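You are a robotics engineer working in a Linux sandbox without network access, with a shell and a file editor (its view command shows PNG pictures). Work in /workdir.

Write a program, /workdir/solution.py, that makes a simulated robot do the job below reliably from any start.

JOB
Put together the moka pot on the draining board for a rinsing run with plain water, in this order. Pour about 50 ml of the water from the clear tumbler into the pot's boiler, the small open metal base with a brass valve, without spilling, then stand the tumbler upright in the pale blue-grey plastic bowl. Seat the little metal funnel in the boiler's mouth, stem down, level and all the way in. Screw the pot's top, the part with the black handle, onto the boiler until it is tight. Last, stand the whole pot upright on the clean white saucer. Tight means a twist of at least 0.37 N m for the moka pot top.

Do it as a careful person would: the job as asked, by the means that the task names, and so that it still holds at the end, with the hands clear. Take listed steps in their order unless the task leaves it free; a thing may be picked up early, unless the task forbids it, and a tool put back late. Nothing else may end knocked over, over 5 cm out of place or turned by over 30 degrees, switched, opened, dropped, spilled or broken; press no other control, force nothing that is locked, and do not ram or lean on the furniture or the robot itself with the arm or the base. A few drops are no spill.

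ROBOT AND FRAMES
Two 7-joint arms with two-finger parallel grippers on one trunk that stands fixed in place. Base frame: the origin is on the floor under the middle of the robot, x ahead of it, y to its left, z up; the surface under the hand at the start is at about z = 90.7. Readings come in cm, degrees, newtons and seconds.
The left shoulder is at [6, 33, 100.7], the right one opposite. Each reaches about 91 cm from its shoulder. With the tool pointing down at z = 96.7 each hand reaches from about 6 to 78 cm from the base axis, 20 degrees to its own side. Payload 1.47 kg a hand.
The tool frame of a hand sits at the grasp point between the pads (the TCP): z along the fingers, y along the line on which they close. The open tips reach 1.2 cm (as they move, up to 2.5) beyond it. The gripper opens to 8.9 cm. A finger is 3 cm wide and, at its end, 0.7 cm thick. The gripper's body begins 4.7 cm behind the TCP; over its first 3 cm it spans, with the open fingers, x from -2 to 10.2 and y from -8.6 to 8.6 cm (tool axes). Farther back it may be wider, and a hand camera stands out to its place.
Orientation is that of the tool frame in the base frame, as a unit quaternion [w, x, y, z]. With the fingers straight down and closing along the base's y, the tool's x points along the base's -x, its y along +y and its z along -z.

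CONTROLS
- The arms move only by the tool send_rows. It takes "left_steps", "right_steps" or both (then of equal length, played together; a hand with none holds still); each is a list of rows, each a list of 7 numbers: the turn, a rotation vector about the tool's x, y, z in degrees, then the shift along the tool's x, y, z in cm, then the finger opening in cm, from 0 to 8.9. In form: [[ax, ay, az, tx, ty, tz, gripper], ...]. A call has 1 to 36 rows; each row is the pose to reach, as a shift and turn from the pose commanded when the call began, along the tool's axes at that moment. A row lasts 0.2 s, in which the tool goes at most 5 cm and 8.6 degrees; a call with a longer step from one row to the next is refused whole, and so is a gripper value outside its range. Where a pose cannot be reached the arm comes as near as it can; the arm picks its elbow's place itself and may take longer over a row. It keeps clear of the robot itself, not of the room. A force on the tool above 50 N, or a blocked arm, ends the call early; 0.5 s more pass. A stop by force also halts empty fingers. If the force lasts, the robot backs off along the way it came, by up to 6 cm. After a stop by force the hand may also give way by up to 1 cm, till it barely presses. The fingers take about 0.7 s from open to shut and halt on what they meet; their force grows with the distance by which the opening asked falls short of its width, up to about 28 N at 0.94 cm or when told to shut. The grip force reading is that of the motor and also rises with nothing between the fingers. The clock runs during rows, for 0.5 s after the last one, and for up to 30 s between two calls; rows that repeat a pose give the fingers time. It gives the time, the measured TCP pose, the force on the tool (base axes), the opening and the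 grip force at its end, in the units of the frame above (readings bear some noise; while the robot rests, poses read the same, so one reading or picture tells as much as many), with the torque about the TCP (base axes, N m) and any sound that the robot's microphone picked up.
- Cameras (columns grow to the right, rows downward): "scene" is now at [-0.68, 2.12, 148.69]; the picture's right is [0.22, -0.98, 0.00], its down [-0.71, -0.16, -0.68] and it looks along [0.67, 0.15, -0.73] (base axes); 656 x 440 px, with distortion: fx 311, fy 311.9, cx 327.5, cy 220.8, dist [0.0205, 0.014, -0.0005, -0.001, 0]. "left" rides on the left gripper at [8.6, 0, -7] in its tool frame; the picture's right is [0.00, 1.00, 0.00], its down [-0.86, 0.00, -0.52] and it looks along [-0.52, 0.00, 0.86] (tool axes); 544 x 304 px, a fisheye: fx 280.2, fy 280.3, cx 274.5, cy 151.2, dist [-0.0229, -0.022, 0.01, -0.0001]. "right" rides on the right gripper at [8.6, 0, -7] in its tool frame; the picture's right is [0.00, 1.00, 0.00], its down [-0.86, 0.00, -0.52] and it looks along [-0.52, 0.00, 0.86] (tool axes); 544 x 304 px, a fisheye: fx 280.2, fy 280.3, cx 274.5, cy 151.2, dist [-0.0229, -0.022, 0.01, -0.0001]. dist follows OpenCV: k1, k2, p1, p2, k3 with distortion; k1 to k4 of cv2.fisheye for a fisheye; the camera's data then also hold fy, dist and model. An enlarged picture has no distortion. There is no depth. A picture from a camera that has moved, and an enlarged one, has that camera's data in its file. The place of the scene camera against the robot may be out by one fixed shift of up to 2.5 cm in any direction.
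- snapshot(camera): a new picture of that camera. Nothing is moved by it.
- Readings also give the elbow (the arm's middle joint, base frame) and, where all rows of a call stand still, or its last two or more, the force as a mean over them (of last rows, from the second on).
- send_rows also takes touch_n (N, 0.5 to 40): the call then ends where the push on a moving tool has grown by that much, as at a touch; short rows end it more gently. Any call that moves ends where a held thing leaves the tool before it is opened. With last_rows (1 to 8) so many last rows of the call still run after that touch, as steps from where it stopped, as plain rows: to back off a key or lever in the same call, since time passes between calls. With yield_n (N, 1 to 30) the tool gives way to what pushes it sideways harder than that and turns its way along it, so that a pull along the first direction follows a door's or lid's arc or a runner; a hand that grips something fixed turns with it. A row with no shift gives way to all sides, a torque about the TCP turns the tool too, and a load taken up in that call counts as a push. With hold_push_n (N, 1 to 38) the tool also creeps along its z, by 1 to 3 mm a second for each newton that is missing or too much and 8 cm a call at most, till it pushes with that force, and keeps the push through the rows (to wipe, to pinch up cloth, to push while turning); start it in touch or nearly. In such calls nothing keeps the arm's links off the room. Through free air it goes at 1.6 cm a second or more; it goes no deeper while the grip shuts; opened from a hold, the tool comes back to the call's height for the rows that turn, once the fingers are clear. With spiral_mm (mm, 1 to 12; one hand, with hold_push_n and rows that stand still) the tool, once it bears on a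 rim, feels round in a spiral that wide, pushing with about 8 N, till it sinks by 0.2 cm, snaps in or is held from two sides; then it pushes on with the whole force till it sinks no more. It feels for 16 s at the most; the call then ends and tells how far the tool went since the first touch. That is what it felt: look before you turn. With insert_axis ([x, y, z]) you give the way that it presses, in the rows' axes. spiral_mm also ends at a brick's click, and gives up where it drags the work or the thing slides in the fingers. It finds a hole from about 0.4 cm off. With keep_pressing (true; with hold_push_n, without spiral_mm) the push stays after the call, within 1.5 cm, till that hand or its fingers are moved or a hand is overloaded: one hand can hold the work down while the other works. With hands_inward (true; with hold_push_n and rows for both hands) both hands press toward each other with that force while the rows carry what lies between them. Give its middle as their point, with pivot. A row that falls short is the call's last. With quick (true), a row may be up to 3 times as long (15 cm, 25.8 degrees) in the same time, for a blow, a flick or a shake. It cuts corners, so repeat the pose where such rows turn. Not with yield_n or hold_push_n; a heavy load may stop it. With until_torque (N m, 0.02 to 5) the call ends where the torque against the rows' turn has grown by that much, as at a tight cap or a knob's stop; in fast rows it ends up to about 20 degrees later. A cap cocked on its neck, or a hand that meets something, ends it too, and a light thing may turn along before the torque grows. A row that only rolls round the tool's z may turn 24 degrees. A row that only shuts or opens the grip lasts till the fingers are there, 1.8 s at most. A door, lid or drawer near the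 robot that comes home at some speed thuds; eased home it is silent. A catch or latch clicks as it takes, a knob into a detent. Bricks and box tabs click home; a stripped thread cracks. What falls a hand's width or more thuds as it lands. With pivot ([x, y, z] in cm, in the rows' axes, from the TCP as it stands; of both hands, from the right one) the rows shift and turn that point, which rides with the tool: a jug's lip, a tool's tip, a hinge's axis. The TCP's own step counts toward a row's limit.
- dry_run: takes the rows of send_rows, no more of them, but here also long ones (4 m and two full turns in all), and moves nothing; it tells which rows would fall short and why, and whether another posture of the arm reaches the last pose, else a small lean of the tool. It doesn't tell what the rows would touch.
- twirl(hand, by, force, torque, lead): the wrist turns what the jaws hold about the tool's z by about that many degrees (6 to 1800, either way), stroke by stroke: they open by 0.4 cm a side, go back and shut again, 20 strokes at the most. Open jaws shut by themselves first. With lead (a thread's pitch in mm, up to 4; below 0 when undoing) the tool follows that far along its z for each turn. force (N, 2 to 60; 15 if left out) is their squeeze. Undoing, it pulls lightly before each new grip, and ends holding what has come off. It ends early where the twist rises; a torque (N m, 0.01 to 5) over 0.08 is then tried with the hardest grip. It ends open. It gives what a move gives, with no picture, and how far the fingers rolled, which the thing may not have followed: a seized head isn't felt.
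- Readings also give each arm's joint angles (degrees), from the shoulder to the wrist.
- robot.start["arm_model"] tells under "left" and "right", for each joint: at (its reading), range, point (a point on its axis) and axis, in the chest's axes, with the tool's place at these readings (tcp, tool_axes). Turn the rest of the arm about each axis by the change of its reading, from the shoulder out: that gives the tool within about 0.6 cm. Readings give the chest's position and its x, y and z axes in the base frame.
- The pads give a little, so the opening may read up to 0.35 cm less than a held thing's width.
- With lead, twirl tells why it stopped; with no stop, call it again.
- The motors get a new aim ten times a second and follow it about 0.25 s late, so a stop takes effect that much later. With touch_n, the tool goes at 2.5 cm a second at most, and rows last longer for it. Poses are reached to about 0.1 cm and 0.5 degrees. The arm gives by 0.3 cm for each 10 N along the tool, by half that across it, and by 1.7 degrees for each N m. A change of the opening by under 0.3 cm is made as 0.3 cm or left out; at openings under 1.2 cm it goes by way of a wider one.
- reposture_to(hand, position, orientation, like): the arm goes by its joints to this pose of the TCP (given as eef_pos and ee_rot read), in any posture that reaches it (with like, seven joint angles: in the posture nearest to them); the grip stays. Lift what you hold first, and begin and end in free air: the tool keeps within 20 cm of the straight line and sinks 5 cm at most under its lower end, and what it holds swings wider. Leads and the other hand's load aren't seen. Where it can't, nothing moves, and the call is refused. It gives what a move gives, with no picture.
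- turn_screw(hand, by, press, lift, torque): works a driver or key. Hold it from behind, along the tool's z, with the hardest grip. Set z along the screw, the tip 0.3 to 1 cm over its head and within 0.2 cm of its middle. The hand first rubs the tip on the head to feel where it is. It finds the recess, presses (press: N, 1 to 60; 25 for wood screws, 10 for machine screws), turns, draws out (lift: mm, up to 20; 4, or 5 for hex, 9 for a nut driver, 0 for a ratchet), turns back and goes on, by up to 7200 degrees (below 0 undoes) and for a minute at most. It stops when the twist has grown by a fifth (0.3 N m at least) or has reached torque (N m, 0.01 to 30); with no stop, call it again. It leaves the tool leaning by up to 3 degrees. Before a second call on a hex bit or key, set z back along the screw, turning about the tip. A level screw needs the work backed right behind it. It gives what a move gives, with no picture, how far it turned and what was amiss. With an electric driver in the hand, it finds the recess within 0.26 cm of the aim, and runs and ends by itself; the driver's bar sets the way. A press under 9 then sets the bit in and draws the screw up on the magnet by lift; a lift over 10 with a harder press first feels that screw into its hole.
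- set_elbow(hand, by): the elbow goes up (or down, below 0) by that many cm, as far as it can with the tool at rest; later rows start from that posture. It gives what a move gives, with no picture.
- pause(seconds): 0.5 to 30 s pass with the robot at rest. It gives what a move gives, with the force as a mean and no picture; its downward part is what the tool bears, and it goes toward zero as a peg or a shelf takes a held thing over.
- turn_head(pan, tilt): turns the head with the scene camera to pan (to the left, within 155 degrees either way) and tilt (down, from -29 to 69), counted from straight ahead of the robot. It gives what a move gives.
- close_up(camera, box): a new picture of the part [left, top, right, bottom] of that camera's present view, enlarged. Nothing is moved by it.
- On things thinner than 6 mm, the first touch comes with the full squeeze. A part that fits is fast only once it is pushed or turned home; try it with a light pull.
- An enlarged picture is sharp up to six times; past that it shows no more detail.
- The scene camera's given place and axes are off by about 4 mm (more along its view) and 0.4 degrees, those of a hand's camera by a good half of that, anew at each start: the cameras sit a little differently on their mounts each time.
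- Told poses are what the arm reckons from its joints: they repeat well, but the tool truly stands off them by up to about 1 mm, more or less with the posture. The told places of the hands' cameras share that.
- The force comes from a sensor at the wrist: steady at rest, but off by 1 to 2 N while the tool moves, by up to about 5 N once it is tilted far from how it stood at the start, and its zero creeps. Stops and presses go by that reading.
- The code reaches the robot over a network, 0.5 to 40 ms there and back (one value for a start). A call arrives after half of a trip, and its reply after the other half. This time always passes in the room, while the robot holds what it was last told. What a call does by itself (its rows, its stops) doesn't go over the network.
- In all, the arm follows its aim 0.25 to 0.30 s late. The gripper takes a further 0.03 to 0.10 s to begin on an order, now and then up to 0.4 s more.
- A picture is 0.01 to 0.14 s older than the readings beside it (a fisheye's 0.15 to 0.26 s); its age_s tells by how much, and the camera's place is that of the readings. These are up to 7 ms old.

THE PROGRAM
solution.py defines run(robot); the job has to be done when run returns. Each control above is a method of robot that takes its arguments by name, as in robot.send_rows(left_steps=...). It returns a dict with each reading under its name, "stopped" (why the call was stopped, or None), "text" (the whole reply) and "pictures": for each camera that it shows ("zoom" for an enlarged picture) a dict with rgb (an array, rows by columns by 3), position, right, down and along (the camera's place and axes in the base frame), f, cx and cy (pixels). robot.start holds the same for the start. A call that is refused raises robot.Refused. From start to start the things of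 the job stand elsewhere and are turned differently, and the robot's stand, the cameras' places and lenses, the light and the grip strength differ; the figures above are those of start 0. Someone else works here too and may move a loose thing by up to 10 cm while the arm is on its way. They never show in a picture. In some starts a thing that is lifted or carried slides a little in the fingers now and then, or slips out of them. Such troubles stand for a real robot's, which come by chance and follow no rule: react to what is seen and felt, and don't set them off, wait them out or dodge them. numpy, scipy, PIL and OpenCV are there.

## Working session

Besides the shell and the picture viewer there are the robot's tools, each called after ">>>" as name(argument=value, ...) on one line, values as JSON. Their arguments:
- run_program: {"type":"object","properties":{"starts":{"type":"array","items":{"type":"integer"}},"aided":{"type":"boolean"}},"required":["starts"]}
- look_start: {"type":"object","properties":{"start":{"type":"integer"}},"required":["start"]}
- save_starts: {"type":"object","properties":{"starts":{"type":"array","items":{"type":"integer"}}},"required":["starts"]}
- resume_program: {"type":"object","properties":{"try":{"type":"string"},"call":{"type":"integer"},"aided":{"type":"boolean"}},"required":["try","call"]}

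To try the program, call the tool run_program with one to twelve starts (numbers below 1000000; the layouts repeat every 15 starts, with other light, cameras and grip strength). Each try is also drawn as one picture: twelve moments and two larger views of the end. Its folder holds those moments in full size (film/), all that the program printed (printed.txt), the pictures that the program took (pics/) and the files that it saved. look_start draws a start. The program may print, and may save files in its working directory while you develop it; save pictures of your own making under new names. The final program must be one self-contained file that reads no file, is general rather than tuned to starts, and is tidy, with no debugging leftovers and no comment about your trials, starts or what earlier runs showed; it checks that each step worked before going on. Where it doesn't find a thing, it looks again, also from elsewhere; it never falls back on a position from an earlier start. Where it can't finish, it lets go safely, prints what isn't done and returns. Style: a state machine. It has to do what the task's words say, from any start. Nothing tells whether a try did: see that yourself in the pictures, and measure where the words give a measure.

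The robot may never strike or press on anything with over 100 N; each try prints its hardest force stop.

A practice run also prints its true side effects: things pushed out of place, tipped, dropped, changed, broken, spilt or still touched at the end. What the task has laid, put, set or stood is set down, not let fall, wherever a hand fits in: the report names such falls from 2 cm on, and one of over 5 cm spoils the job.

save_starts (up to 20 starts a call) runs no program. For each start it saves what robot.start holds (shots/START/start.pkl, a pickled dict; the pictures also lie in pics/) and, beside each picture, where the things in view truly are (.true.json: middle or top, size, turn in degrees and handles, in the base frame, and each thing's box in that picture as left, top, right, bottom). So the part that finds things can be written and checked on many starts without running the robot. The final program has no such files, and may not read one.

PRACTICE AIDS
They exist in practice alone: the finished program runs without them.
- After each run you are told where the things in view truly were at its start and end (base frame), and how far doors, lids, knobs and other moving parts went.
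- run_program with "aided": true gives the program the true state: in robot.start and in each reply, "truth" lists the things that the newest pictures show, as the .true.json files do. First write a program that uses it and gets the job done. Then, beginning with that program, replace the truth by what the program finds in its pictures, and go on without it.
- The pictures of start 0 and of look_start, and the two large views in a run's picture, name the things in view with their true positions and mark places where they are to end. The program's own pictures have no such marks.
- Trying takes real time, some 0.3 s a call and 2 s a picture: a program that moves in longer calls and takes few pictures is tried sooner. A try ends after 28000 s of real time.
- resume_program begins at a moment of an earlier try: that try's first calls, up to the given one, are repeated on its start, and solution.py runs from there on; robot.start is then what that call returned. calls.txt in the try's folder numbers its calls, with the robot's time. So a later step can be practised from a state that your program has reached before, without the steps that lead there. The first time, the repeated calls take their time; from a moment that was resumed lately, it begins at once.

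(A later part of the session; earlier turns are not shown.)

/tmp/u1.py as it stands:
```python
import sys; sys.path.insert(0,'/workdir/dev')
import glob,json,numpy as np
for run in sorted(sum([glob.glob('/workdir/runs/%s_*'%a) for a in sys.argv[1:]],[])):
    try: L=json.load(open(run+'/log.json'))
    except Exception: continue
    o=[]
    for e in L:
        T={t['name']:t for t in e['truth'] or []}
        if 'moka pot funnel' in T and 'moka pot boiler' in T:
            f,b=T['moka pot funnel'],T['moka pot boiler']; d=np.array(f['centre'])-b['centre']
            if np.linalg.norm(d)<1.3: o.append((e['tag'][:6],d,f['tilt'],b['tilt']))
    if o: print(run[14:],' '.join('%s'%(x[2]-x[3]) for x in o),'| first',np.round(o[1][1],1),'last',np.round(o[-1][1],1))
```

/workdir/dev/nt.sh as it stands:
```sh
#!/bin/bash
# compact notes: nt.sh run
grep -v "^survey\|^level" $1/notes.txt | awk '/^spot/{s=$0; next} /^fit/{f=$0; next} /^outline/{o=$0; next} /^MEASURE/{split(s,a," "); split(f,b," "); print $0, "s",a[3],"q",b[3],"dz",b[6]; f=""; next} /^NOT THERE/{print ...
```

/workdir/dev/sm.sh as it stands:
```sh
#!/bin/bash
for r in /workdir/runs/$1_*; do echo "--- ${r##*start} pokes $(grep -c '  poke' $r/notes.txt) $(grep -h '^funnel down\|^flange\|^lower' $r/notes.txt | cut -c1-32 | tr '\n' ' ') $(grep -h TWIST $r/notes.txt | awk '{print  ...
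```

>>> run_program(starts=[100,101,102,103,104,105,106,107,108,109,110,111], aided=true)

```text
start 100: the program ran to its end; ended at 580 s after 449 calls; force stops 0; side effects: none; picture: runs/051_start100/film.png
truly, at the start (base frame, cm): tumbler middle [48.5, 17.1, 95.0], turned 75.0 degrees; moka pot boiler middle [38.5, 5.3, 93.3], turned 48.0 degrees; moka pot funnel middle [39.4, -14.8, 93.2], turned -138.0 degrees; moka boiler top [38.5, 5.3, 90.9], turned 48.0 degrees; saucer middle [48.8, -28.6, 91.7], turned 165.0 degrees; moka pot lid middle [50.7, -11.9, 98.3], turned to -0.0 degrees (shut 0.0, open 110.0); moka pot top middle [50.7, -13.2, 94.1], turned -90.0 degrees
truly, at the end (base frame, cm): tumbler middle [68.2, 9.2, 95.5], turned 49.0 degrees; moka pot boiler middle [48.8, -28.5, 94.1], turned 161.0 degrees; moka boiler top [48.8, -28.6, 91.8], turned 161.0 degrees; saucer middle [48.8, -28.6, 91.7], turned 165.0 degrees; moka pot lid middle [48.8, -28.5, 103.6], turned to -0.0 degrees (shut 0.0, open 110.0); moka pot top middle [49.8, -29.2, 99.4], turned -30.0 degrees; ninth curtain ring middle [23.1, 52.4, 83.8], slid to 0.0 (shut 0.0, open 34.8); tenth curtain ring middle [23.1, 46.7, 83.8], slid to -0.0 (shut 0.0, open 39.7); eighth curtain ring middle [23.1, 58.5, 83.9], slid to -0.0 (shut 0.0, open 29.5); eleventh curtain ring middle [23.1, 38.5, 83.7], slid to -0.0 (shut 0.0, open 47.1); worn scouring pad middle [57.2, -58.5, 92.6]; mug middle [56.5, -71.5, 96.7], turned -55.0 degrees; twelfth curtain ring middle [23.1, 33.9, 83.7], slid to 0.0 (shut 0.0, open 50.9); thirteenth curtain ring middle [23.1, 28.8, 83.7], slid to -0.0 (shut 0.0, open 55.2)
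truly, parts that move: moka pot lid turns from 0 (shut) to 110 (open) degrees: -0 at the start, -0 to -0 on the way, -0 at the end; ninth curtain ring slides from 0 (shut) to 348 (open) mm: 0 at the start, 0 to 0 on the way, 0 at the end; tenth curtain ring slides from 0 (shut) to 397 (open) mm: -0 at the start, -0 to -0 on the way, -0 at the end; eighth curtain ring slides from 0 (shut) to 295 (open) mm: -0 at the start, -0 to -0 on the way, -0 at the end; eleventh curtain ring slides from 0 (shut) to 471 (open) mm: -0 at the start, -0 to -0 on the way, -0 at the end; twelfth curtain ring slides from 0 (shut) to 509 (open) mm: 0 at the start, 0 to 0 on the way, 0 at the end; thirteenth curtain ring slides from 0 (shut) to 552 (open) mm: -0 at the start, -0 to -0 on the way, -0 at the end; dishwasher programme dial turns from 0 (shut) to 180 (open) degrees: 0 at the start, 0 to 0 on the way, 0 at the end

start 101: the program ran to its end; ended at 533 s after 417 calls; force stops 0; side effects: none; picture: runs/051_start101/film.png
truly, at the start (base frame, cm): tumbler middle [50.5, 38.6, 94.9], turned -95.0 degrees; moka pot boiler middle [47.7, 12.9, 93.3], turned 5.0 degrees; moka pot funnel middle [42.0, 0.2, 93.1], turned -73.0 degrees; moka boiler top [47.7, 12.9, 90.9], turned 5.0 degrees; saucer middle [59.8, -17.7, 91.7], turned -110.0 degrees; moka pot lid middle [61.0, 4.7, 98.2], turned to -0.0 degrees (shut 0.0, open 110.0); moka pot top middle [61.0, 3.4, 94.0], turned -90.0 degrees; thirteenth curtain ring middle [28.2, 38.8, 83.7], slid to -0.0 (shut 0.0, open 55.2); twelfth curtain ring middle [28.2, 43.9, 83.7], slid to 0.0 (shut 0.0, open 50.9); eleventh curtain ring middle [28.2, 48.5, 83.7], slid to -0.0 (shut 0.0, open 47.1)
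truly, at the end (base frame, cm): tumbler middle [72.1, 21.2, 95.5], turned -82.0 degrees; moka pot boiler middle [59.7, -17.8, 94.1], turned 54.0 degrees; suds bowl top [72.0, 21.1, 90.9], turned 44.0 degrees; moka boiler top [59.7, -17.8, 91.7], turned 54.0 degrees; saucer middle [59.8, -17.7, 91.7], turned -110.0 degrees; eleventh curtain ring middle [28.2, 48.5, 83.7], slid to -0.0 (shut 0.0, open 47.1); twelfth curtain ring middle [28.2, 43.9, 83.7], slid to 0.0 (shut 0.0, open 50.9); tenth curtain ring middle [28.2, 56.7, 83.8], slid to -0.0 (shut 0.0, open 39.7); ninth curtain ring middle [28.2, 62.4, 83.8], slid to 0.0 (shut 0.0, open 34.8); mug middle [61.5, -61.5, 96.7], turned -55.0 degrees; eighth curtain ring middle [28.2, 68.4, 83.9], slid to -0.0 (shut 0.0, open 29.5); worn scouring pad middle [62.2, -48.5, 92.6]; seventh curtain ring middle [28.2, 73.6, 83.9], slid to -0.0 (shut 0.0, open 25.2)
truly, parts that move: moka pot lid turns from 0 (shut) to 110 (open) degrees: -0 at the start, -0 to -0 on the way, -0 at the end; thirteenth curtain ring slides from 0 (shut) to 552 (open) mm: -0 at the start, -0 to -0 on the way, -0 at the end; twelfth curtain ring slides from 0 (shut) to 509 (open) mm: 0 at the start, 0 to 0 on the way, 0 at the end; eleventh curtain ring slides from 0 (shut) to 471 (open) mm: -0 at the start, -0 to -0 on the way, -0 at the end; tenth curtain ring slides from 0 (shut) to 397 (open) mm: -0 at the start, -0 to -0 on the way, -0 at the end; ninth curtain ring slides from 0 (shut) to 348 (open) mm: 0 at the start, 0 to 0 on the way, 0 at the end; eighth curtain ring slides from 0 (shut) to 295 (open) mm: -0 at the start, -0 to -0 on the way, -0 at the end; seventh curtain ring slides from 0 (shut) to 252 (open) mm: -0 at the start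, -0 to -0 on the way, -0 at the end

start 102: the program ran to its end; ended at 449 s after 340 calls; force stops 0; side effects: none; picture: runs/051_start102/film.png
truly, at the start (base frame, cm): tumbler middle [42.2, 30.9, 95.0], turned -177.0 degrees; moka pot boiler middle [51.5, 8.3, 93.3], turned -118.0 degrees; moka pot funnel middle [49.4, -4.1, 93.1], turned -114.0 degrees; moka boiler top [51.6, 8.3, 90.9], turned -118.0 degrees; saucer middle [53.2, -25.6, 91.7], turned 41.0 degrees; moka pot lid middle [58.2, -6.9, 98.3], turned to -0.0 degrees (shut 0.0, open 110.0); moka pot top middle [58.2, -8.2, 94.1], turned -90.0 degrees; thirteenth curtain ring middle [28.2, 33.8, 83.7], slid to -0.0 (shut 0.0, open 55.2)
truly, at the end (base frame, cm): tumbler middle [69.6, 30.6, 95.4], turned 124.0 degrees; moka pot boiler middle [53.2, -25.7, 94.1], turned 1.0 degrees; moka boiler top [53.2, -25.6, 91.8], turned 1.0 degrees; saucer middle [53.2, -25.6, 91.7], turned 41.0 degrees; tenth curtain ring middle [28.2, 51.7, 83.8], slid to -0.0 (shut 0.0, open 39.7); moka pot lid middle [53.2, -25.6, 103.6], turned to -0.0 degrees (shut 0.0, open 110.0); eleventh curtain ring middle [28.2, 43.5, 83.7], slid to -0.0 (shut 0.0, open 47.1); ninth curtain ring middle [28.2, 57.4, 83.8], slid to 0.0 (shut 0.0, open 34.8); twelfth curtain ring middle [28.2, 38.9, 83.7], slid to 0.0 (shut 0.0, open 50.9); eighth curtain ring middle [28.2, 63.4, 83.9], slid to -0.0 (shut 0.0, open 29.5); moka pot top middle [54.3, -26.1, 99.4], turned -28.0 degrees; seventh curtain ring middle [28.2, 68.6, 83.9], slid to -0.0 (shut 0.0, open 25.2); mug middle [61.5, -66.5, 96.7], turned -55.0 degrees; worn scouring pad middle [62.2, -53.5, 92.6]
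truly, parts that move: moka pot lid turns from 0 (shut) to 110 (open) degrees: -0 at the start, -0 to -0 on the way, -0 at the end; thirteenth curtain ring slides from 0 (shut) to 552 (open) mm: -0 at the start, -0 to -0 on the way, -0 at the end; tenth curtain ring slides from 0 (shut) to 397 (open) mm: -0 at the start, -0 to -0 on the way, -0 at the end; eleventh curtain ring slides from 0 (shut) to 471 (open) mm: -0 at the start, -0 to -0 on the way, -0 at the end; ninth curtain ring slides from 0 (shut) to 348 (open) mm: 0 at the start, 0 to 0 on the way, 0 at the end; twelfth curtain ring slides from 0 (shut) to 509 (open) mm: 0 at the start, 0 to 0 on the way, 0 at the end; eighth curtain ring slides from 0 (shut) to 295 (open) mm: -0 at the start, -0 to -0 on the way, -0 at the end; seventh curtain ring slides from 0 (shut) to 252 (open) mm: -0 at the start, -0 to -0 on the way, -0 at the end

start 103: the program ran to its end; ended at 444 s after 334 calls; force stops 0; side effects: none; picture: runs/051_start103/film.png
truly, at the start (base frame, cm): tumbler middle [46.6, 25.6, 95.0], turned -89.0 degrees; moka pot boiler middle [38.3, -4.6, 93.3], turned -10.0 degrees; suds bowl top [61.9, 26.2, 90.8], turned -30.0 degrees; moka pot funnel middle [56.7, -3.3, 93.1], turned -118.0 degrees; moka boiler top [38.3, -4.6, 91.0], turned -10.0 degrees; saucer middle [54.3, -30.9, 91.8], turned -6.0 degrees; moka pot lid middle [52.6, -11.9, 98.3], turned to -0.0 degrees (shut 0.0, open 110.0); moka pot top middle [52.6, -13.2, 94.1], turned -90.0 degrees; small plastic bowl middle [61.9, 26.2, 94.1], turned -30.0 degrees; thirteenth curtain ring middle [23.2, 28.8, 83.7], slid to -0.0 (shut 0.0, open 55.2)
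truly, at the end (base frame, cm): tumbler middle [62.0, 26.1, 95.4], turned -83.0 degrees; moka pot boiler middle [54.4, -30.9, 94.1], turned 106.0 degrees; moka boiler top [54.3, -30.9, 91.8], turned 106.0 degrees; saucer middle [54.3, -30.9, 91.8], turned -6.0 degrees; moka pot lid middle [54.3, -30.9, 103.6], turned to -0.0 degrees (shut 0.0, open 110.0); moka pot top middle [55.3, -31.6, 99.4], turned -34.0 degrees; ninth curtain ring middle [23.2, 52.4, 83.8], slid to 0.0 (shut 0.0, open 34.8); tenth curtain ring middle [23.2, 46.7, 83.8], slid to -0.0 (shut 0.0, open 39.7); eighth curtain ring middle [23.2, 58.4, 83.9], slid to -0.0 (shut 0.0, open 29.5); eleventh curtain ring middle [23.2, 38.5, 83.7], slid to -0.0 (shut 0.0, open 47.1); worn scouring pad middle [57.2, -58.5, 92.6]; mug middle [56.5, -71.5, 96.7], turned -55.0 degrees; twelfth curtain ring middle [23.2, 33.9, 83.7], slid to 0.0 (shut 0.0, open 50.9); thirteenth curtain ring middle [23.2, 28.8, 83.7], slid to -0.0 (shut 0.0, open 55.2)
truly, parts that move: moka pot lid turns from 0 (shut) to 110 (open) degrees: -0 at the start, -0 to -0 on the way, -0 at the end; thirteenth curtain ring slides from 0 (shut) to 552 (open) mm: -0 at the start, -0 to -0 on the way, -0 at the end; ninth curtain ring slides from 0 (shut) to 348 (open) mm: 0 at the start, 0 to 0 on the way, 0 at the end; tenth curtain ring slides from 0 (shut) to 397 (open) mm: -0 at the start, -0 to -0 on the way, -0 at the end; eighth curtain ring slides from 0 (shut) to 295 (open) mm: -0 at the start, -0 to -0 on the way, -0 at the end; eleventh curtain ring slides from 0 (shut) to 471 (open) mm: -0 at the start, -0 to -0 on the way, -0 at the end; seventh curtain ring slides from 0 (shut) to 252 (open) mm: -0 at the start, -0 to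 -0 on the way, -0 at the end; twelfth curtain ring slides from 0 (shut) to 509 (open) mm: 0 at the start, 0 to 0 on the way, 0 at the end

start 104: the program ran to its end; ended at 637 s after 482 calls; force stops 0; side effects: none; picture: runs/051_start104/film.png
truly, at the start (base frame, cm): tumbler middle [45.7, 26.8, 95.0], turned -52.0 degrees; moka pot boiler middle [50.2, -14.3, 93.4], turned -88.0 degrees; moka pot funnel middle [53.0, 10.6, 93.0], turned -22.0 degrees; moka boiler top [50.3, -14.3, 91.0], turned -88.0 degrees; saucer middle [51.9, -29.6, 91.7], turned 126.0 degrees; moka pot lid middle [61.0, -6.6, 98.3], turned to -0.0 degrees (shut 0.0, open 110.0); moka pot top middle [61.0, -7.9, 94.0], turned -90.0 degrees
truly, at the end (base frame, cm): tumbler middle [76.1, 27.0, 95.4], turned -158.0 degrees; moka pot boiler middle [52.0, -29.6, 94.1], turned 42.0 degrees; moka boiler top [51.9, -29.6, 91.8], turned 42.0 degrees; saucer middle [51.9, -29.6, 91.7], turned 126.0 degrees; moka pot lid middle [51.9, -29.5, 103.6], turned to -0.0 degrees (shut 0.0, open 110.0); moka pot top middle [53.0, -30.1, 99.4], turned -32.0 degrees; ninth curtain ring middle [28.2, 52.4, 83.8], slid to 0.0 (shut 0.0, open 34.8); tenth curtain ring middle [28.2, 46.7, 83.8], slid to -0.0 (shut 0.0, open 39.7); eighth curtain ring middle [28.2, 58.4, 83.9], slid to -0.0 (shut 0.0, open 29.5); eleventh curtain ring middle [28.2, 38.5, 83.7], slid to -0.0 (shut 0.0, open 47.1); seventh curtain ring middle [28.2, 63.6, 83.9], slid to -0.0 (shut 0.0, open 25.2); twelfth curtain ring middle [28.2, 33.9, 83.7], slid to 0.0 (shut 0.0, open 50.9); sixth curtain ring middle [28.2, 69.7, 83.9], slid to 0.0 (shut 0.0, open 19.9); thirteenth curtain ring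 middle [28.2, 28.8, 83.7], slid to -0.0 (shut 0.0, open 55.2); worn scouring pad middle [62.2, -58.5, 92.6]
truly, parts that move: moka pot lid turns from 0 (shut) to 110 (open) degrees: -0 at the start, -0 to -0 on the way, -0 at the end; ninth curtain ring slides from 0 (shut) to 348 (open) mm: 0 at the start, 0 to 0 on the way, 0 at the end; tenth curtain ring slides from 0 (shut) to 397 (open) mm: -0 at the start, -0 to -0 on the way, -0 at the end; eighth curtain ring slides from 0 (shut) to 295 (open) mm: -0 at the start, -0 to -0 on the way, -0 at the end; eleventh curtain ring slides from 0 (shut) to 471 (open) mm: -0 at the start, -0 to -0 on the way, -0 at the end; seventh curtain ring slides from 0 (shut) to 252 (open) mm: -0 at the start, -0 to -0 on the way, -0 at the end; twelfth curtain ring slides from 0 (shut) to 509 (open) mm: 0 at the start, 0 to 0 on the way, 0 at the end; sixth curtain ring slides from 0 (shut) to 199 (open) mm: 0 at the start, 0 to 0 on the way, 0 at the end

start 105: the program ran to its end; ended at 544 s after 409 calls; force stops 0; side effects: none; picture: runs/051_start105/film.png
truly, at the start (base frame, cm): tumbler middle [54.1, 30.7, 95.0], turned -146.0 degrees; moka pot boiler middle [42.8, 10.3, 93.3], turned 144.0 degrees; moka pot funnel middle [65.7, -11.3, 93.2], turned -2.0 degrees; moka boiler top [42.8, 10.2, 90.9], turned 144.0 degrees; saucer middle [45.9, -13.5, 91.7], turned -151.0 degrees; moka pot lid middle [61.0, 3.1, 98.3], turned to -0.0 degrees (shut 0.0, open 110.0); thirteenth curtain ring middle [28.2, 38.8, 83.7], slid to -0.0 (shut 0.0, open 55.2)
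truly, at the end (base frame, cm): tumbler middle [70.4, 24.5, 95.4], turned 139.0 degrees; moka pot boiler middle [45.8, -13.6, 94.1], turned -170.0 degrees; moka boiler top [45.8, -13.6, 91.7], turned -170.0 degrees; saucer middle [45.9, -13.5, 91.7], turned -151.0 degrees; eleventh curtain ring middle [28.2, 48.5, 83.7], slid to -0.0 (shut 0.0, open 47.1); twelfth curtain ring middle [28.2, 43.9, 83.7], slid to 0.0 (shut 0.0, open 50.9); ninth curtain ring middle [28.2, 62.4, 83.8], slid to 0.0 (shut 0.0, open 34.8); mug middle [61.5, -61.5, 96.7], turned -55.0 degrees; eighth curtain ring middle [28.2, 68.4, 83.9], slid to -0.0 (shut 0.0, open 29.5); worn scouring pad middle [62.2, -48.5, 92.6]; moka pot lid middle [45.8, -13.6, 103.5], turned to -0.0 degrees (shut 0.0, open 110.0); seventh curtain ring middle [28.2, 73.6, 83.9], slid to -0.0 (shut 0.0, open 25.2)
truly, parts that move: moka pot lid turns from 0 (shut) to 110 (open) degrees: -0 at the start, -0 to -0 on the way, -0 at the end; thirteenth curtain ring slides from 0 (shut) to 552 (open) mm: -0 at the start, -0 to -0 on the way, -0 at the end; eleventh curtain ring slides from 0 (shut) to 471 (open) mm: -0 at the start, -0 to -0 on the way, -0 at the end; twelfth curtain ring slides from 0 (shut) to 509 (open) mm: 0 at the start, 0 to 0 on the way, 0 at the end; tenth curtain ring slides from 0 (shut) to 397 (open) mm: -0 at the start, -0 to -0 on the way, -0 at the end; ninth curtain ring slides from 0 (shut) to 348 (open) mm: 0 at the start, 0 to 0 on the way, 0 at the end; eighth curtain ring slides from 0 (shut) to 295 (open) mm: -0 at the start, -0 to -0 on the way, -0 at the end; seventh curtain ring slides from 0 (shut) to 252 (open) mm: -0 at the start, -0 to -0 on the way, -0 at the end

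start 106: the program ran to its end; ended at 443 s after 329 calls; force stops 0; side effects: none; picture: runs/051_start106/film.png
truly, at the start (base frame, cm): tumbler middle [44.0, 34.7, 95.0], turned 100.0 degrees; moka pot boiler middle [42.3, 15.7, 93.3], turned 28.0 degrees; moka pot funnel middle [40.0, 0.5, 93.1], turned -167.0 degrees; moka boiler top [42.3, 15.7, 90.9], turned 28.0 degrees; saucer middle [54.6, -17.0, 91.7], turned -155.0 degrees; moka pot lid middle [56.0, 6.6, 98.2], turned to -0.0 degrees (shut 0.0, open 110.0); moka pot top middle [56.0, 5.3, 94.0], turned -90.0 degrees
truly, at the end (base frame, cm): tumbler middle [67.6, 38.9, 95.3], turned 128.0 degrees; moka pot boiler middle [54.5, -17.0, 94.1], turned 151.0 degrees; moka boiler top [54.5, -17.1, 91.7], turned 151.0 degrees; saucer middle [54.6, -17.0, 91.7], turned -155.0 degrees; mug middle [56.5, -61.5, 96.7], turned -55.0 degrees; eleventh curtain ring middle [23.1, 48.5, 83.7], slid to -0.0 (shut 0.0, open 47.1); twelfth curtain ring middle [23.1, 43.9, 83.7], slid to 0.0 (shut 0.0, open 50.9); tenth curtain ring middle [23.1, 56.7, 83.8], slid to -0.0 (shut 0.0, open 39.7); worn scouring pad middle [57.2, -48.5, 92.6]; thirteenth curtain ring middle [23.1, 38.8, 83.7], slid to -0.0 (shut 0.0, open 55.2); ninth curtain ring middle [23.1, 62.4, 83.8], slid to 0.0 (shut 0.0, open 34.8)
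truly, parts that move: moka pot lid turns from 0 (shut) to 110 (open) degrees: -0 at the start, -0 to -0 on the way, -0 at the end; eleventh curtain ring slides from 0 (shut) to 471 (open) mm: -0 at the start, -0 to -0 on the way, -0 at the end; twelfth curtain ring slides from 0 (shut) to 509 (open) mm: 0 at the start, 0 to 0 on the way, 0 at the end; tenth curtain ring slides from 0 (shut) to 397 (open) mm: -0 at the start, -0 to -0 on the way, -0 at the end; thirteenth curtain ring slides from 0 (shut) to 552 (open) mm: -0 at the start, -0 to -0 on the way, -0 at the end; ninth curtain ring slides from 0 (shut) to 348 (open) mm: 0 at the start, 0 to 0 on the way, 0 at the end; eighth curtain ring slides from 0 (shut) to 295 (open) mm: -0 at the start, -0 to -0 on the way, -0 at the end; dishwasher start key slides from 0 (shut) to 2 (open) mm: -0 at the start, -0 to -0 on the way, -0 at the end

start 107: the program ran to its end; ended at 484 s after 377 calls; force stops 0; side effects: none; picture: runs/051_start107/film.png
truly, at the start (base frame, cm): tumbler middle [47.8, 34.3, 94.9], turned -32.0 degrees; moka pot boiler middle [54.0, 17.6, 93.2], turned 14.0 degrees; moka pot funnel middle [39.3, 20.2, 93.0], turned 127.0 degrees; moka boiler top [54.0, 17.7, 90.9], turned 14.0 degrees; saucer middle [49.0, -21.3, 91.7], turned 85.0 degrees; moka pot lid middle [56.0, 1.2, 98.2], turned to -0.0 degrees (shut 0.0, open 110.0); moka pot top middle [56.0, -0.1, 94.0], turned -90.0 degrees; thirteenth curtain ring middle [23.2, 33.8, 83.7], slid to -0.0 (shut 0.0, open 55.2); twelfth curtain ring middle [23.2, 38.9, 83.7], slid to 0.0 (shut 0.0, open 50.9); eleventh curtain ring middle [23.2, 43.5, 83.7], slid to -0.0 (shut 0.0, open 47.1); mesh basket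 middle [75.0, -12.8, 98.3], turned -90.0 degrees
truly, at the end (base frame, cm): tumbler middle [69.7, 33.0, 95.4], turned -25.0 degrees; moka pot boiler middle [49.2, -21.2, 94.1], turned 86.0 degrees; moka boiler top [49.1, -21.2, 91.7], turned 86.0 degrees; saucer middle [49.0, -21.3, 91.7], turned 85.0 degrees; tenth curtain ring middle [23.2, 51.7, 83.8], slid to -0.0 (shut 0.0, open 39.7); moka pot lid middle [49.1, -21.1, 103.6], turned to -0.0 degrees (shut 0.0, open 110.0); eleventh curtain ring middle [23.2, 43.5, 83.7], slid to -0.0 (shut 0.0, open 47.1); ninth curtain ring middle [23.2, 57.4, 83.8], slid to 0.0 (shut 0.0, open 34.8); mug middle [56.5, -66.5, 96.7], turned -55.0 degrees; worn scouring pad middle [57.2, -53.5, 92.6]; twelfth curtain ring middle [23.2, 38.9, 83.7], slid to 0.0 (shut 0.0, open 50.9); eighth curtain ring middle [23.2, 63.4, 83.9], slid to -0.0 (shut 0.0, open 29.5); moka pot top middle [50.1, -21.8, 99.3], turned -36.0 degrees; thirteenth curtain ring middle [23.2, 33.8, 83.7], slid to -0.0 (shut 0.0, open 55.2); seventh curtain ring middle [23.2, 68.6, 83.9], slid to -0.0 (shut 0.0, open 25.2)
truly, parts that move: moka pot lid turns from 0 (shut) to 110 (open) degrees: -0 at the start, -0 to -0 on the way, -0 at the end; thirteenth curtain ring slides from 0 (shut) to 552 (open) mm: -0 at the start, -0 to -0 on the way, -0 at the end; twelfth curtain ring slides from 0 (shut) to 509 (open) mm: 0 at the start, 0 to 0 on the way, 0 at the end; eleventh curtain ring slides from 0 (shut) to 471 (open) mm: -0 at the start, -0 to -0 on the way, -0 at the end; tenth curtain ring slides from 0 (shut) to 397 (open) mm: -0 at the start, -0 to -0 on the way, -0 at the end; ninth curtain ring slides from 0 (shut) to 348 (open) mm: 0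 at the start, 0 to 0 on the way, 0 at the end; eighth curtain ring slides from 0 (shut) to 295 (open) mm: -0 at the start, -0 to -0 on the way, -0 at the end; seventh curtain ring slides from 0 (shut) to 252 (open) mm: -0 at the start, -0 to -0 on the way, -0 at the end

start 108: the program ran to its end; ended at 512 s after 391 calls; force stops 0; side effects: none; picture: runs/051_start108/film.png
truly, at the start (base frame, cm): tumbler middle [46.5, 27.2, 95.0], turned 168.0 degrees; moka pot boiler middle [42.3, 5.7, 93.3], turned 52.0 degrees; moka pot funnel middle [36.6, 18.7, 93.0], turned -149.0 degrees; moka boiler top [42.3, 5.7, 90.9], turned 52.0 degrees; saucer middle [44.6, -20.9, 91.7], turned -177.0 degrees; moka pot lid middle [56.0, 1.0, 98.2], turned to -0.0 degrees (shut 0.0, open 110.0); moka pot top middle [56.0, -0.3, 94.0], turned -90.0 degrees; thirteenth curtain ring middle [23.2, 33.8, 83.7], slid to -0.0 (shut 0.0, open 55.2)
truly, at the end (base frame, cm): tumbler middle [68.2, 26.3, 95.4], turned 75.0 degrees; moka pot boiler middle [44.6, -20.9, 94.1], turned 91.0 degrees; moka boiler top [44.6, -20.9, 91.7], turned 91.0 degrees; saucer middle [44.6, -20.9, 91.7], turned -177.0 degrees; moka pot lid middle [44.6, -20.9, 103.6], turned to -0.0 degrees (shut 0.0, open 110.0); tenth curtain ring middle [23.2, 51.7, 83.8], slid to -0.0 (shut 0.0, open 39.7); moka pot top middle [43.6, -21.6, 99.3], turned -142.0 degrees; eleventh curtain ring middle [23.2, 43.5, 83.7], slid to -0.0 (shut 0.0, open 47.1); ninth curtain ring middle [23.2, 57.4, 83.8], slid to 0.0 (shut 0.0, open 34.8); mug middle [56.5, -66.5, 96.7], turned -55.0 degrees; worn scouring pad middle [57.2, -53.5, 92.6]; twelfth curtain ring middle [23.2, 38.9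, 83.7], slid to 0.0 (shut 0.0, open 50.9); eighth curtain ring middle [23.2, 63.4, 83.9], slid to -0.0 (shut 0.0, open 29.5); thirteenth curtain ring middle [23.2, 33.8, 83.7], slid to -0.0 (shut 0.0, open 55.2)
truly, parts that move: moka pot lid turns from 0 (shut) to 110 (open) degrees: -0 at the start, -0 to 1.1 on the way, -0 at the end; thirteenth curtain ring slides from 0 (shut) to 552 (open) mm: -0 at the start, -0 to -0 on the way, -0 at the end; tenth curtain ring slides from 0 (shut) to 397 (open) mm: -0 at the start, -0 to -0 on the way, -0 at the end; eleventh curtain ring slides from 0 (shut) to 471 (open) mm: -0 at the start, -0 to -0 on the way, -0 at the end; ninth curtain ring slides from 0 (shut) to 348 (open) mm: 0 at the start, 0 to 0 on the way, 0 at the end; twelfth curtain ring slides from 0 (shut) to 509 (open) mm: 0 at the start, 0 to 0 on the way, 0 at the end; eighth curtain ring slides from 0 (shut) to 295 (open) mm: -0 at the start, -0 to -0 on the way, -0 at the end; seventh curtain ring slides from 0 (shut) to 252 (open) mm: -0 at the start, -0 to -0 on the way, -0 at the end

start 109: the program ran to its end; ended at 436 s after 321 calls; force stops 0; side effects: none; picture: runs/051_start109/film.png
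truly, at the start (base frame, cm): tumbler middle [61.0, 25.6, 95.0], turned 152.0 degrees; moka pot boiler middle [38.5, 7.7, 93.2], turned -93.0 degrees; suds bowl top [55.8, 9.9, 90.9], turned 84.0 degrees; moka pot funnel middle [36.6, -16.1, 93.2], turned 158.0 degrees; moka boiler top [38.6, 7.7, 90.9], turned -93.0 degrees; saucer middle [57.8, -29.6, 91.7], turned -25.0 degrees; moka pot lid middle [56.0, -5.5, 98.2], turned to -0.0 degrees (shut 0.0, open 110.0); moka pot top middle [56.0, -6.8, 94.0], turned -90.0 degrees; small plastic bowl middle [55.8, 9.9, 94.3], turned 84.0 degrees; thirteenth curtain ring middle [23.2, 28.8, 83.7], slid to -0.0 (shut 0.0, open 55.2)
truly, at the end (base frame, cm): tumbler middle [55.9, 9.8, 95.5], turned 123.0 degrees; moka pot boiler middle [57.9, -29.7, 94.1], turned 26.0 degrees; moka boiler top [57.8, -29.7, 91.8], turned 26.0 degrees; saucer middle [57.8, -29.6, 91.7], turned -25.0 degrees; ninth curtain ring middle [23.2, 52.4, 83.8], slid to 0.0 (shut 0.0, open 34.8); tenth curtain ring middle [23.2, 46.7, 83.8], slid to -0.0 (shut 0.0, open 39.7); moka pot lid middle [57.8, -29.6, 103.6], turned to -0.0 degrees (shut 0.0, open 110.0); eighth curtain ring middle [23.2, 58.4, 83.9], slid to -0.0 (shut 0.0, open 29.5); eleventh curtain ring middle [23.2, 38.5, 83.7], slid to -0.0 (shut 0.0, open 47.1); seventh curtain ring middle [23.2, 63.6, 83.9], slid to -0.0 (shut 0.0, open 25.2); worn scouring pad middle [57.2, -58.5, 92.6]; moka pot top middle [59.0, -30.0, 99.4], turned -18.0 degrees; mug middle [56.5, -71.5, 96.7], turned -55.0 degrees; twelfth curtain ring middle [23.2, 33.9, 83.7], slid to 0.0 (shut 0.0, open 50.9); sixth curtain ring middle [23.2, 69.7, 83.9], slid to 0.0 (shut 0.0, open 19.9)
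truly, parts that move: moka pot lid turns from 0 (shut) to 110 (open) degrees: -0 at the start, -0 to -0 on the way, -0 at the end; thirteenth curtain ring slides from 0 (shut) to 552 (open) mm: -0 at the start, -0 to -0 on the way, -0 at the end; ninth curtain ring slides from 0 (shut) to 348 (open) mm: 0 at the start, 0 to 0 on the way, 0 at the end; tenth curtain ring slides from 0 (shut) to 397 (open) mm: -0 at the start, -0 to -0 on the way, -0 at the end; eighth curtain ring slides from 0 (shut) to 295 (open) mm: -0 at the start, -0 to -0 on the way, -0 at the end; eleventh curtain ring slides from 0 (shut) to 471 (open) mm: -0 at the start, -0 to -0 on the way, -0 at the end; seventh curtain ring slides from 0 (shut) to 252 (open) mm: -0 at the start, -0 to -0 on the way, -0 at the end; twelfth curtain ring slides from 0 (shut) to 509 (open) mm: 0 at the start, 0 to 0 on the way, 0 at the end

start 110: the program ran to its end; ended at 451 s after 341 calls; force stops 0; side effects: none; picture: runs/051_start110/film.png
truly, at the start (base frame, cm): tumbler middle [56.9, 40.2, 94.9], turned -109.0 degrees; moka pot boiler middle [42.5, 10.6, 93.3], turned -14.0 degrees; moka pot funnel middle [43.1, 0.9, 93.1], turned 27.0 degrees; moka boiler top [42.5, 10.6, 90.9], turned -14.0 degrees; saucer middle [57.8, -20.0, 91.7], turned -139.0 degrees; moka pot lid middle [58.2, -1.9, 98.3], turned to -0.0 degrees (shut 0.0, open 110.0); moka pot top middle [58.2, -3.2, 94.1], turned -90.0 degrees; thirteenth curtain ring middle [28.1, 38.8, 83.7], slid to -0.0 (shut 0.0, open 55.2); twelfth curtain ring middle [28.1, 43.9, 83.7], slid to 0.0 (shut 0.0, open 50.9)
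truly, at the end (base frame, cm): tumbler middle [68.9, 21.4, 95.5], turned -104.0 degrees; moka pot boiler middle [57.9, -20.0, 94.1], turned 122.0 degrees; suds bowl top [68.7, 21.4, 90.9], turned 12.0 degrees; moka boiler top [57.8, -20.1, 91.8], turned 122.0 degrees; saucer middle [57.8, -20.0, 91.7], turned -139.0 degrees; eleventh curtain ring middle [28.1, 48.5, 83.7], slid to -0.0 (shut 0.0, open 47.1); twelfth curtain ring middle [28.1, 43.9, 83.7], slid to 0.0 (shut 0.0, open 50.9); tenth curtain ring middle [28.1, 56.7, 83.8], slid to -0.0 (shut 0.0, open 39.7); thirteenth curtain ring middle [28.1, 38.8, 83.7], slid to -0.0 (shut 0.0, open 55.2); ninth curtain ring middle [28.1, 62.4, 83.8], slid to 0.0 (shut 0.0, open 34.8); mug middle [61.5, -61.5, 96.7], turned -55.0 degrees; eighth curtain ring middle [28.1, 68.5, 83.9], slid to -0.0 (shut 0.0, open 29.5); worn scouring pad middle [62.2, -48.5, 92.6]; seventh curtain ring middle [28.1, 73.6, 83.9], slid to -0.0 (shut 0.0, open 25.2); moka pot lid middle [57.8, -20.0, 103.6], turned to -0.0 degrees (shut 0.0, open 110.0)
truly, parts that move: moka pot lid turns from 0 (shut) to 110 (open) degrees: -0 at the start, -0 to -0 on the way, -0 at the end; thirteenth curtain ring slides from 0 (shut) to 552 (open) mm: -0 at the start, -0 to -0 on the way, -0 at the end; twelfth curtain ring slides from 0 (shut) to 509 (open) mm: 0 at the start, 0 to 0 on the way, 0 at the end; eleventh curtain ring slides from 0 (shut) to 471 (open) mm: -0 at the start, -0 to -0 on the way, -0 at the end; tenth curtain ring slides from 0 (shut) to 397 (open) mm: -0 at the start, -0 to -0 on the way, -0 at the end; ninth curtain ring slides from 0 (shut) to 348 (open) mm: 0 at the start, 0 to 0 on the way, 0 at the end; eighth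 curtain ring slides from 0 (shut) to 295 (open) mm: -0 at the start, -0 to -0 on the way, -0 at the end; seventh curtain ring slides from 0 (shut) to 252 (open) mm: -0 at the start, -0 to -0 on the way, -0 at the end

start 111: the program ran to its end; ended at 440 s after 336 calls; force stops 0; side effects: none; picture: runs/051_start111/film.png
truly, at the start (base frame, cm): tumbler middle [42.4, 22.0, 95.0], turned 158.0 degrees; moka pot boiler middle [51.1, 8.0, 93.2], turned 149.0 degrees; moka pot funnel middle [45.9, -4.1, 93.1], turned 173.0 degrees; moka boiler top [51.1, 7.9, 90.9], turned 149.0 degrees; saucer middle [45.6, -22.8, 91.7], turned -63.0 degrees; moka pot lid middle [61.0, -8.4, 98.3], turned to -0.0 degrees (shut 0.0, open 110.0); moka pot top middle [61.0, -9.7, 94.1], turned -90.0 degrees
truly, at the end (base frame, cm): tumbler middle [67.4, 8.3, 95.5], turned 164.0 degrees; moka pot boiler middle [45.5, -22.8, 94.1], turned -103.0 degrees; suds bowl top [67.3, 8.3, 90.9], turned 150.0 degrees; moka boiler top [45.6, -22.8, 91.7], turned -103.0 degrees; saucer middle [45.6, -22.8, 91.7], turned -63.0 degrees; moka pot lid middle [45.6, -22.7, 103.5], turned to -0.0 degrees (shut 0.0, open 110.0); ninth curtain ring middle [28.1, 52.4, 83.8], slid to 0.0 (shut 0.0, open 34.8); tenth curtain ring middle [28.1, 46.7, 83.8], slid to -0.0 (shut 0.0, open 39.7); moka pot top middle [46.5, -23.5, 99.3], turned -36.0 degrees; eighth curtain ring middle [28.1, 58.5, 83.9], slid to -0.0 (shut 0.0, open 29.5); eleventh curtain ring middle [28.1, 38.5, 83.7], slid to -0.0 (shut 0.0, open 47.1); seventh curtain ring middle [28.1, 63.6, 83.9], slid to -0.0 (shut 0.0, open 25.2); twelfth curtain ring middle [28.1, 33.9, 83.7], slid to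 0.0 (shut 0.0, open 50.9); sixth curtain ring middle [28.1, 69.7, 83.9], slid to 0.0 (shut 0.0, open 19.9); thirteenth curtain ring middle [28.1, 28.8, 83.7], slid to -0.0 (shut 0.0, open 55.2); worn scouring pad middle [62.2, -58.5, 92.6]
truly, parts that move: moka pot lid turns from 0 (shut) to 110 (open) degrees: -0 at the start, -0 to -0 on the way, -0 at the end; ninth curtain ring slides from 0 (shut) to 348 (open) mm: 0 at the start, 0 to 0 on the way, 0 at the end; tenth curtain ring slides from 0 (shut) to 397 (open) mm: -0 at the start, -0 to -0 on the way, -0 at the end; eighth curtain ring slides from 0 (shut) to 295 (open) mm: -0 at the start, -0 to -0 on the way, -0 at the end; eleventh curtain ring slides from 0 (shut) to 471 (open) mm: -0 at the start, -0 to -0 on the way, -0 at the end; seventh curtain ring slides from 0 (shut) to 252 (open) mm: -0 at the start, -0 to -0 on the way, -0 at the end; twelfth curtain ring slides from 0 (shut) to 509 (open) mm: 0 at the start, 0 to 0 on the way, 0 at the end; sixth curtain ring slides from 0 (shut) to 199 (open) mm: 0 at the start, 0 to 0 on the way, 0 at the end
```

```bash
cd /workdir/dev; bash sm.sh 051 12; python3 /tmp/u1.py 051 | cut -c1-140; grep -h "UNWIND\|top wiggle" ../runs/051_*/notes.txt | cut -c1-100; cat ../runs/051_*/printed.txt | head
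```

```text
--- 100 pokes 3 lower tumbler -0.02 lower tumbler 0.01 lower tumbler -0.08 lower tumbler 0.42 funnel down [0.00 -0.08 0.73] flange -0.04 lower pot 0.08  9:0.53
TROUBLE the tumbler has slid in the fingers
POUR -85.40 full 94.2 first 48.7 last 71.1 poured 49.1 level 64.0 up 64.6 None
TROUBLE the tumbler has slid in the fingers
--- 101 pokes 3 lower tumbler 0.06 lower tumbler 0.08 funnel down [-0.02 -0.02 0.76] flange -0.01 lower pot 0.17  16:0.57
POUR -70.66 full 75.6 first 52.6 last 76.6 poured 43.2 level 64.0 up 68.1 None
POUR -70.66 full 75.6 first 63.5 last 78.7 poured 51.4 level 64.4 up 68.1 None
   ! 416.00  in row 25 (right hand): the held thing left the tool; 
TROUBLE the pot slipped out of the fingers
--- 102 pokes 3 lower tumbler 0.03 lower tumbler 0.11 funnel down [-0.02 -0.10 0.72] flange -0.03 lower pot 0.30  13:0.53
POUR -73.53 full 89.3 first 49.7 last 72.4 poured 49.1 level 63.7 up 66.0 None
--- 103 pokes 3 lower tumbler -0.03 lower tumbler 0.19 funnel down [0.02 -0.04 0.70] flange -0.02 lower pot 0.10  13:0.53
POUR -94.38 full 107.5 first 46.1 last 67.6 poured 48.4 level 63.6 up 65.9 None
--- 104 pokes 3 lower tumbler 0.47 lower tumbler -0.08 lower tumbler 0.09 funnel down [0.03 -0.02 1.22] flange 0.00 lower pot 0.06  16:0.54
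SHIFT boiler left 0.00 [50.32 -14.42 90.68] [45.30 0.72 90.56]
   ! 90.40  in row 10 (left hand): the held thing left the tool; 
TROUBLE the boiler slipped out of the fingers
TROUBLE the tumbler has slid in the fingers
POUR -88.03 full 105.7 first 46.5 last 68.1 poured 48.0 level 63.5 up 66.0 None
--- 105 pokes 3 lower tumbler 0.04 lower tumbler 0.12 lower funnel 0.12 funnel down [0.01 -0.05 1.01] flange 0.04 lower pot 0.48  16:0.59
   MOVED funnel [65.72 -11.48 90.66] [54.80 -17.20 89.73] hand right [64.51 -8.22 103.32] t 37.40
TROUBLE the funnel is not where it was
POUR -76.71 full 98.4 first 47.9 last 69.8 poured 47.8 level 63.4 up 65.8 None
--- 106 pokes 3 lower tumbler -0.00 lower tumbler 0.14 funnel down [0.02 0.02 0.83] flange 0.02 lower pot 0.31  16:0.60
POUR -70.31 full 92.1 first 49.1 last 71.7 poured 49.2 level 63.9 up 66.1 None
--- 107 pokes 3 lower boiler 0.11 lower tumbler -0.09 lower tumbler 0.10 funnel down [0.02 0.02 0.67] flange -0.01 lower pot 0.13  16:0.52
SHIFT boiler left 0.00 [53.68 17.78 90.44] [42.49 5.60 90.53]
   MOVED boiler [53.89 17.71 90.44] [44.70 16.70 90.45] hand left [53.90 17.73 101.49] t 79.70
TROUBLE the boiler has been moved
SHIFT boiler left 0.00 [53.89 17.71 90.44] [42.49 5.60 90.53]
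   MOVED boiler [53.89 17.71 90.44] [44.70 16.70 90.45] hand left [50.56 18.71 105.50] t 86.70
POUR -81.77 full 100.1 first 47.5 last 69.3 poured 47.6 level 63.4 up 65.7 None
--- 108 pokes 3 lower tumbler -0.06 lower tumbler 0.22 funnel down [0.09 -0.08 0.67] flange -0.02 lower pot 0.35  15:0.57
POUR -111.84 full 90.3 first 49.5 last 72.1 poured 48.3 level 63.5 up 66.0 None
   ! 297.50  in row 6 (right hand): the held thing left the tool; 
TROUBLE the top slipped out of the fingers
   ! 300.60 send_rows  heard: thud
--- 109 pokes 3 lower tumbler -0.06 lower tumbler 0.14 funnel down [0.04 0.04 0.69] flange -0.06 lower pot 0.41  15:0.60
POUR -83.00 full 79.7 first 51.7 last 75.3 poured 48.7 level 63.9 up 66.3 None
--- 110 pokes 3 lower tumbler 0.05 lower tumbler 0.14 funnel down [0.01 -0.05 1.05] flange 0.08 lower pot 0.47  16:0.52
POUR -76.33 full 80.3 first 51.5 last 75.1 poured 50.3 level 64.3 up 66.2 None
--- 111 pokes 3 lower tumbler 0.16 lower tumbler 0.09 funnel down [0.01 -0.01 0.72] flange -0.02 lower pot 0.42  13:0.54
POUR -74.12 full 84.8 first 50.6 last 71.6 poured 48.6 level 63.6 up 63.9 None
051_start100 0 0 0 0 0 0 0 0 0 0 0 0 0 0 0 0 0 0 0 0 0 0 0 0 0 0 | first [-0.1  0.   0.3] last [-0.1  0.   0.4]
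051_start101 0 0 0 0 0 0 0 0 0 0 0 0 0 0 0 0 0 0 0 0 0 0 | first [0.  0.1 0.4] last [0.  0.  0.4]
051_start102 0 0 0 0 0 0 0 0 0 0 0 0 0 0 0 0 0 0 0 0 0 -1 -1 -1 0 0 | first [0.1 0.  0.4] last [-0.1  0.1  0.4]
051_start103 0 0 0 0 0 0 0 0 0 0 0 0 0 0 0 0 1 0 0 0 0 0 0 0 0 0 | first [0.1 0.  0.4] last [-0.1  0.   0.4]
051_start104 0 0 0 0 0 0 0 0 0 0 0 0 1 1 1 0 0 0 0 0 0 0 0 0 0 0 | first [0.1 0.1 0.4] last [-0.1  0.1  0.4]
051_start105 0 0 0 0 0 0 0 0 0 0 0 0 0 0 0 0 0 0 0 0 0 1 1 0 0 0 | first [0.  0.  0.4] last [0.1 0.  0.4]
051_start106 0 0 0 0 0 0 0 0 0 0 0 0 0 0 0 0 0 0 0 0 0 0 0 0 0 0 | first [-0.1  0.   0.3] last [ 0.  -0.1  0.4]
051_start107 1 1 1 1 1 1 1 1 1 0 1 1 0 0 0 0 0 0 0 0 0 0 0 0 0 0 | first [0.  0.  0.4] last [-0.1  0.1  0.4]
051_start108 0 0 0 0 0 0 0 0 0 0 0 0 0 0 0 0 0 0 0 0 0 0 0 1 1 1 0 0 0 1 1 0 0 0 0 0 0 | first [0.  0.1 0.4] last [0.  0.  0.4]
051_start109 0 0 0 0 0 0 0 0 0 0 0 0 0 0 0 0 0 0 0 0 0 0 0 0 0 0 | first [0.1 0.  0.4] last [0.  0.1 0.4]
051_start110 0 0 0 0 0 0 0 0 0 0 0 0 0 0 0 0 0 0 1 1 0 0 0 0 0 0 | first [0.  0.1 0.4] last [ 0.  -0.1  0.4]
051_start111 0 0 0 0 0 0 0 0 0 1 0 0 0 0 0 0 0 0 0 0 0 0 0 0 0 0 | first [ 0.  -0.1  0.4] last [0.1 0.  0.4]
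  top wiggle 0.28 [0.02 -0.04 0.28]
  top wiggle 0.49 [-0.03 -0.07 0.49]
UNWIND -137.10 -28.90 144.30 [42.00 14.30 -28.70 55.90 7.00 111.10 -73.40] [51.41 -15.59 122.91]
```

```bash
cd /workdir/dev; bash nt.sh ../runs/051_start101 130 | awk '/== tighten/{p=1} p' | head -40; echo; bash nt.sh ../runs/051_start108 130 | awk '/== take_top/{p=1} /== run_thread/{p=0} p' | head -40
```

```text
== tighten 408.60 call 313
   ! 416.00 send_rows stopped in row 25 (right hand): the held thing left the tool; the commanded pose is now the measured one
TROUBLE the pot slipped out of the fingers
== recover 416.00 call 319
== look_round 422.80 call 322
== tighten 442.30 call 344
MEASURE pot right [-0.07 0.13 -0.05] 0.23  s 0.87 q 0.97 dz 0.01]
HAND lifted top [0.11 -0.01 -0.04] tilt 0 exp 0 w 6.96 t 462.10 call 362
held pot 1 q [0.59 0.53] low [0.16 -0.04 0.39] turn [0.19 1.72 -0.00]
HAND hover top [0.04 -0.05 0.08] tilt 1 exp 0 w 6.96 t 481.80 call 373
TWIST 6.83 7:0.39 10:0.44 13:0.51 16:0.57
== serve 500.50 call 385
MEASURE saucer right [-0.10 0.08 -0.02]  s 0.73 q 0.72 dz -0.19]
held pot 1 q [0.63 0.60] low [0.12 0.04 0.21] turn [0.07 1.16 -0.00]
HAND hover top [-0.09 -0.01 0.21] tilt 1 exp 0 w 6.96 t 514.20 call 401
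lower pot 0.17
MEASURE pot right [-0.05 0.05 0.05] -0.07  s 0.82 q 0.93 dz -0.10]

== take_top 279.10 call 216
MEASURE top right [0.03 -0.05 0.03] 0.27  s 0.85 q 0.97 dz -0.04]
HAND lifted top [0.04 0.03 0.01] tilt 0 exp 0 w 6.97 t 295.70 call 234
== set_top 295.70 call 234
   ! 297.50 send_rows stopped in row 6 (right hand): the held thing left the tool; the commanded pose is now the measured one
TROUBLE the top slipped out of the fingers
== recover 297.50 call 238
   ! 300.60 send_rows  heard: thud
== look_round 306.80 call 244
== take_top 326.40 call 265
MEASURE top right [0.10 0.04 0.03] 0.44  s 0.82 q 0.98 dz -0.07]
HAND lifted top [-0.03 0.03 -0.05] tilt 0 exp 0 w 6.97 t 350.50 call 284
== set_top 350.50 call 284
MEASURE base right [0.08 0.14 -0.02]  s 0.70 q 0.85 dz 0.08]
held top 1 q [0.59 0.61] low [-0.07 0.02 0.04] turn [0.21 0.95 -0.00]
HAND hover top [0.08 0.06 0.03] tilt 0 exp 0 w 6.97 t 363.50 call 294
top short 0.40
stroke 107.97 0.26 0.07 [0.80 -2.30 10.00]
stroke 107.97 0.20 0.08 [1.90 0.70 10.20]
stroke 107.97 0.12 0.08 [3.20 0.60 11.40]
HAND stroke top [0.18 0.04 -0.04] tilt 0 exp 1 w 6.97 t 379.40 call 299
```

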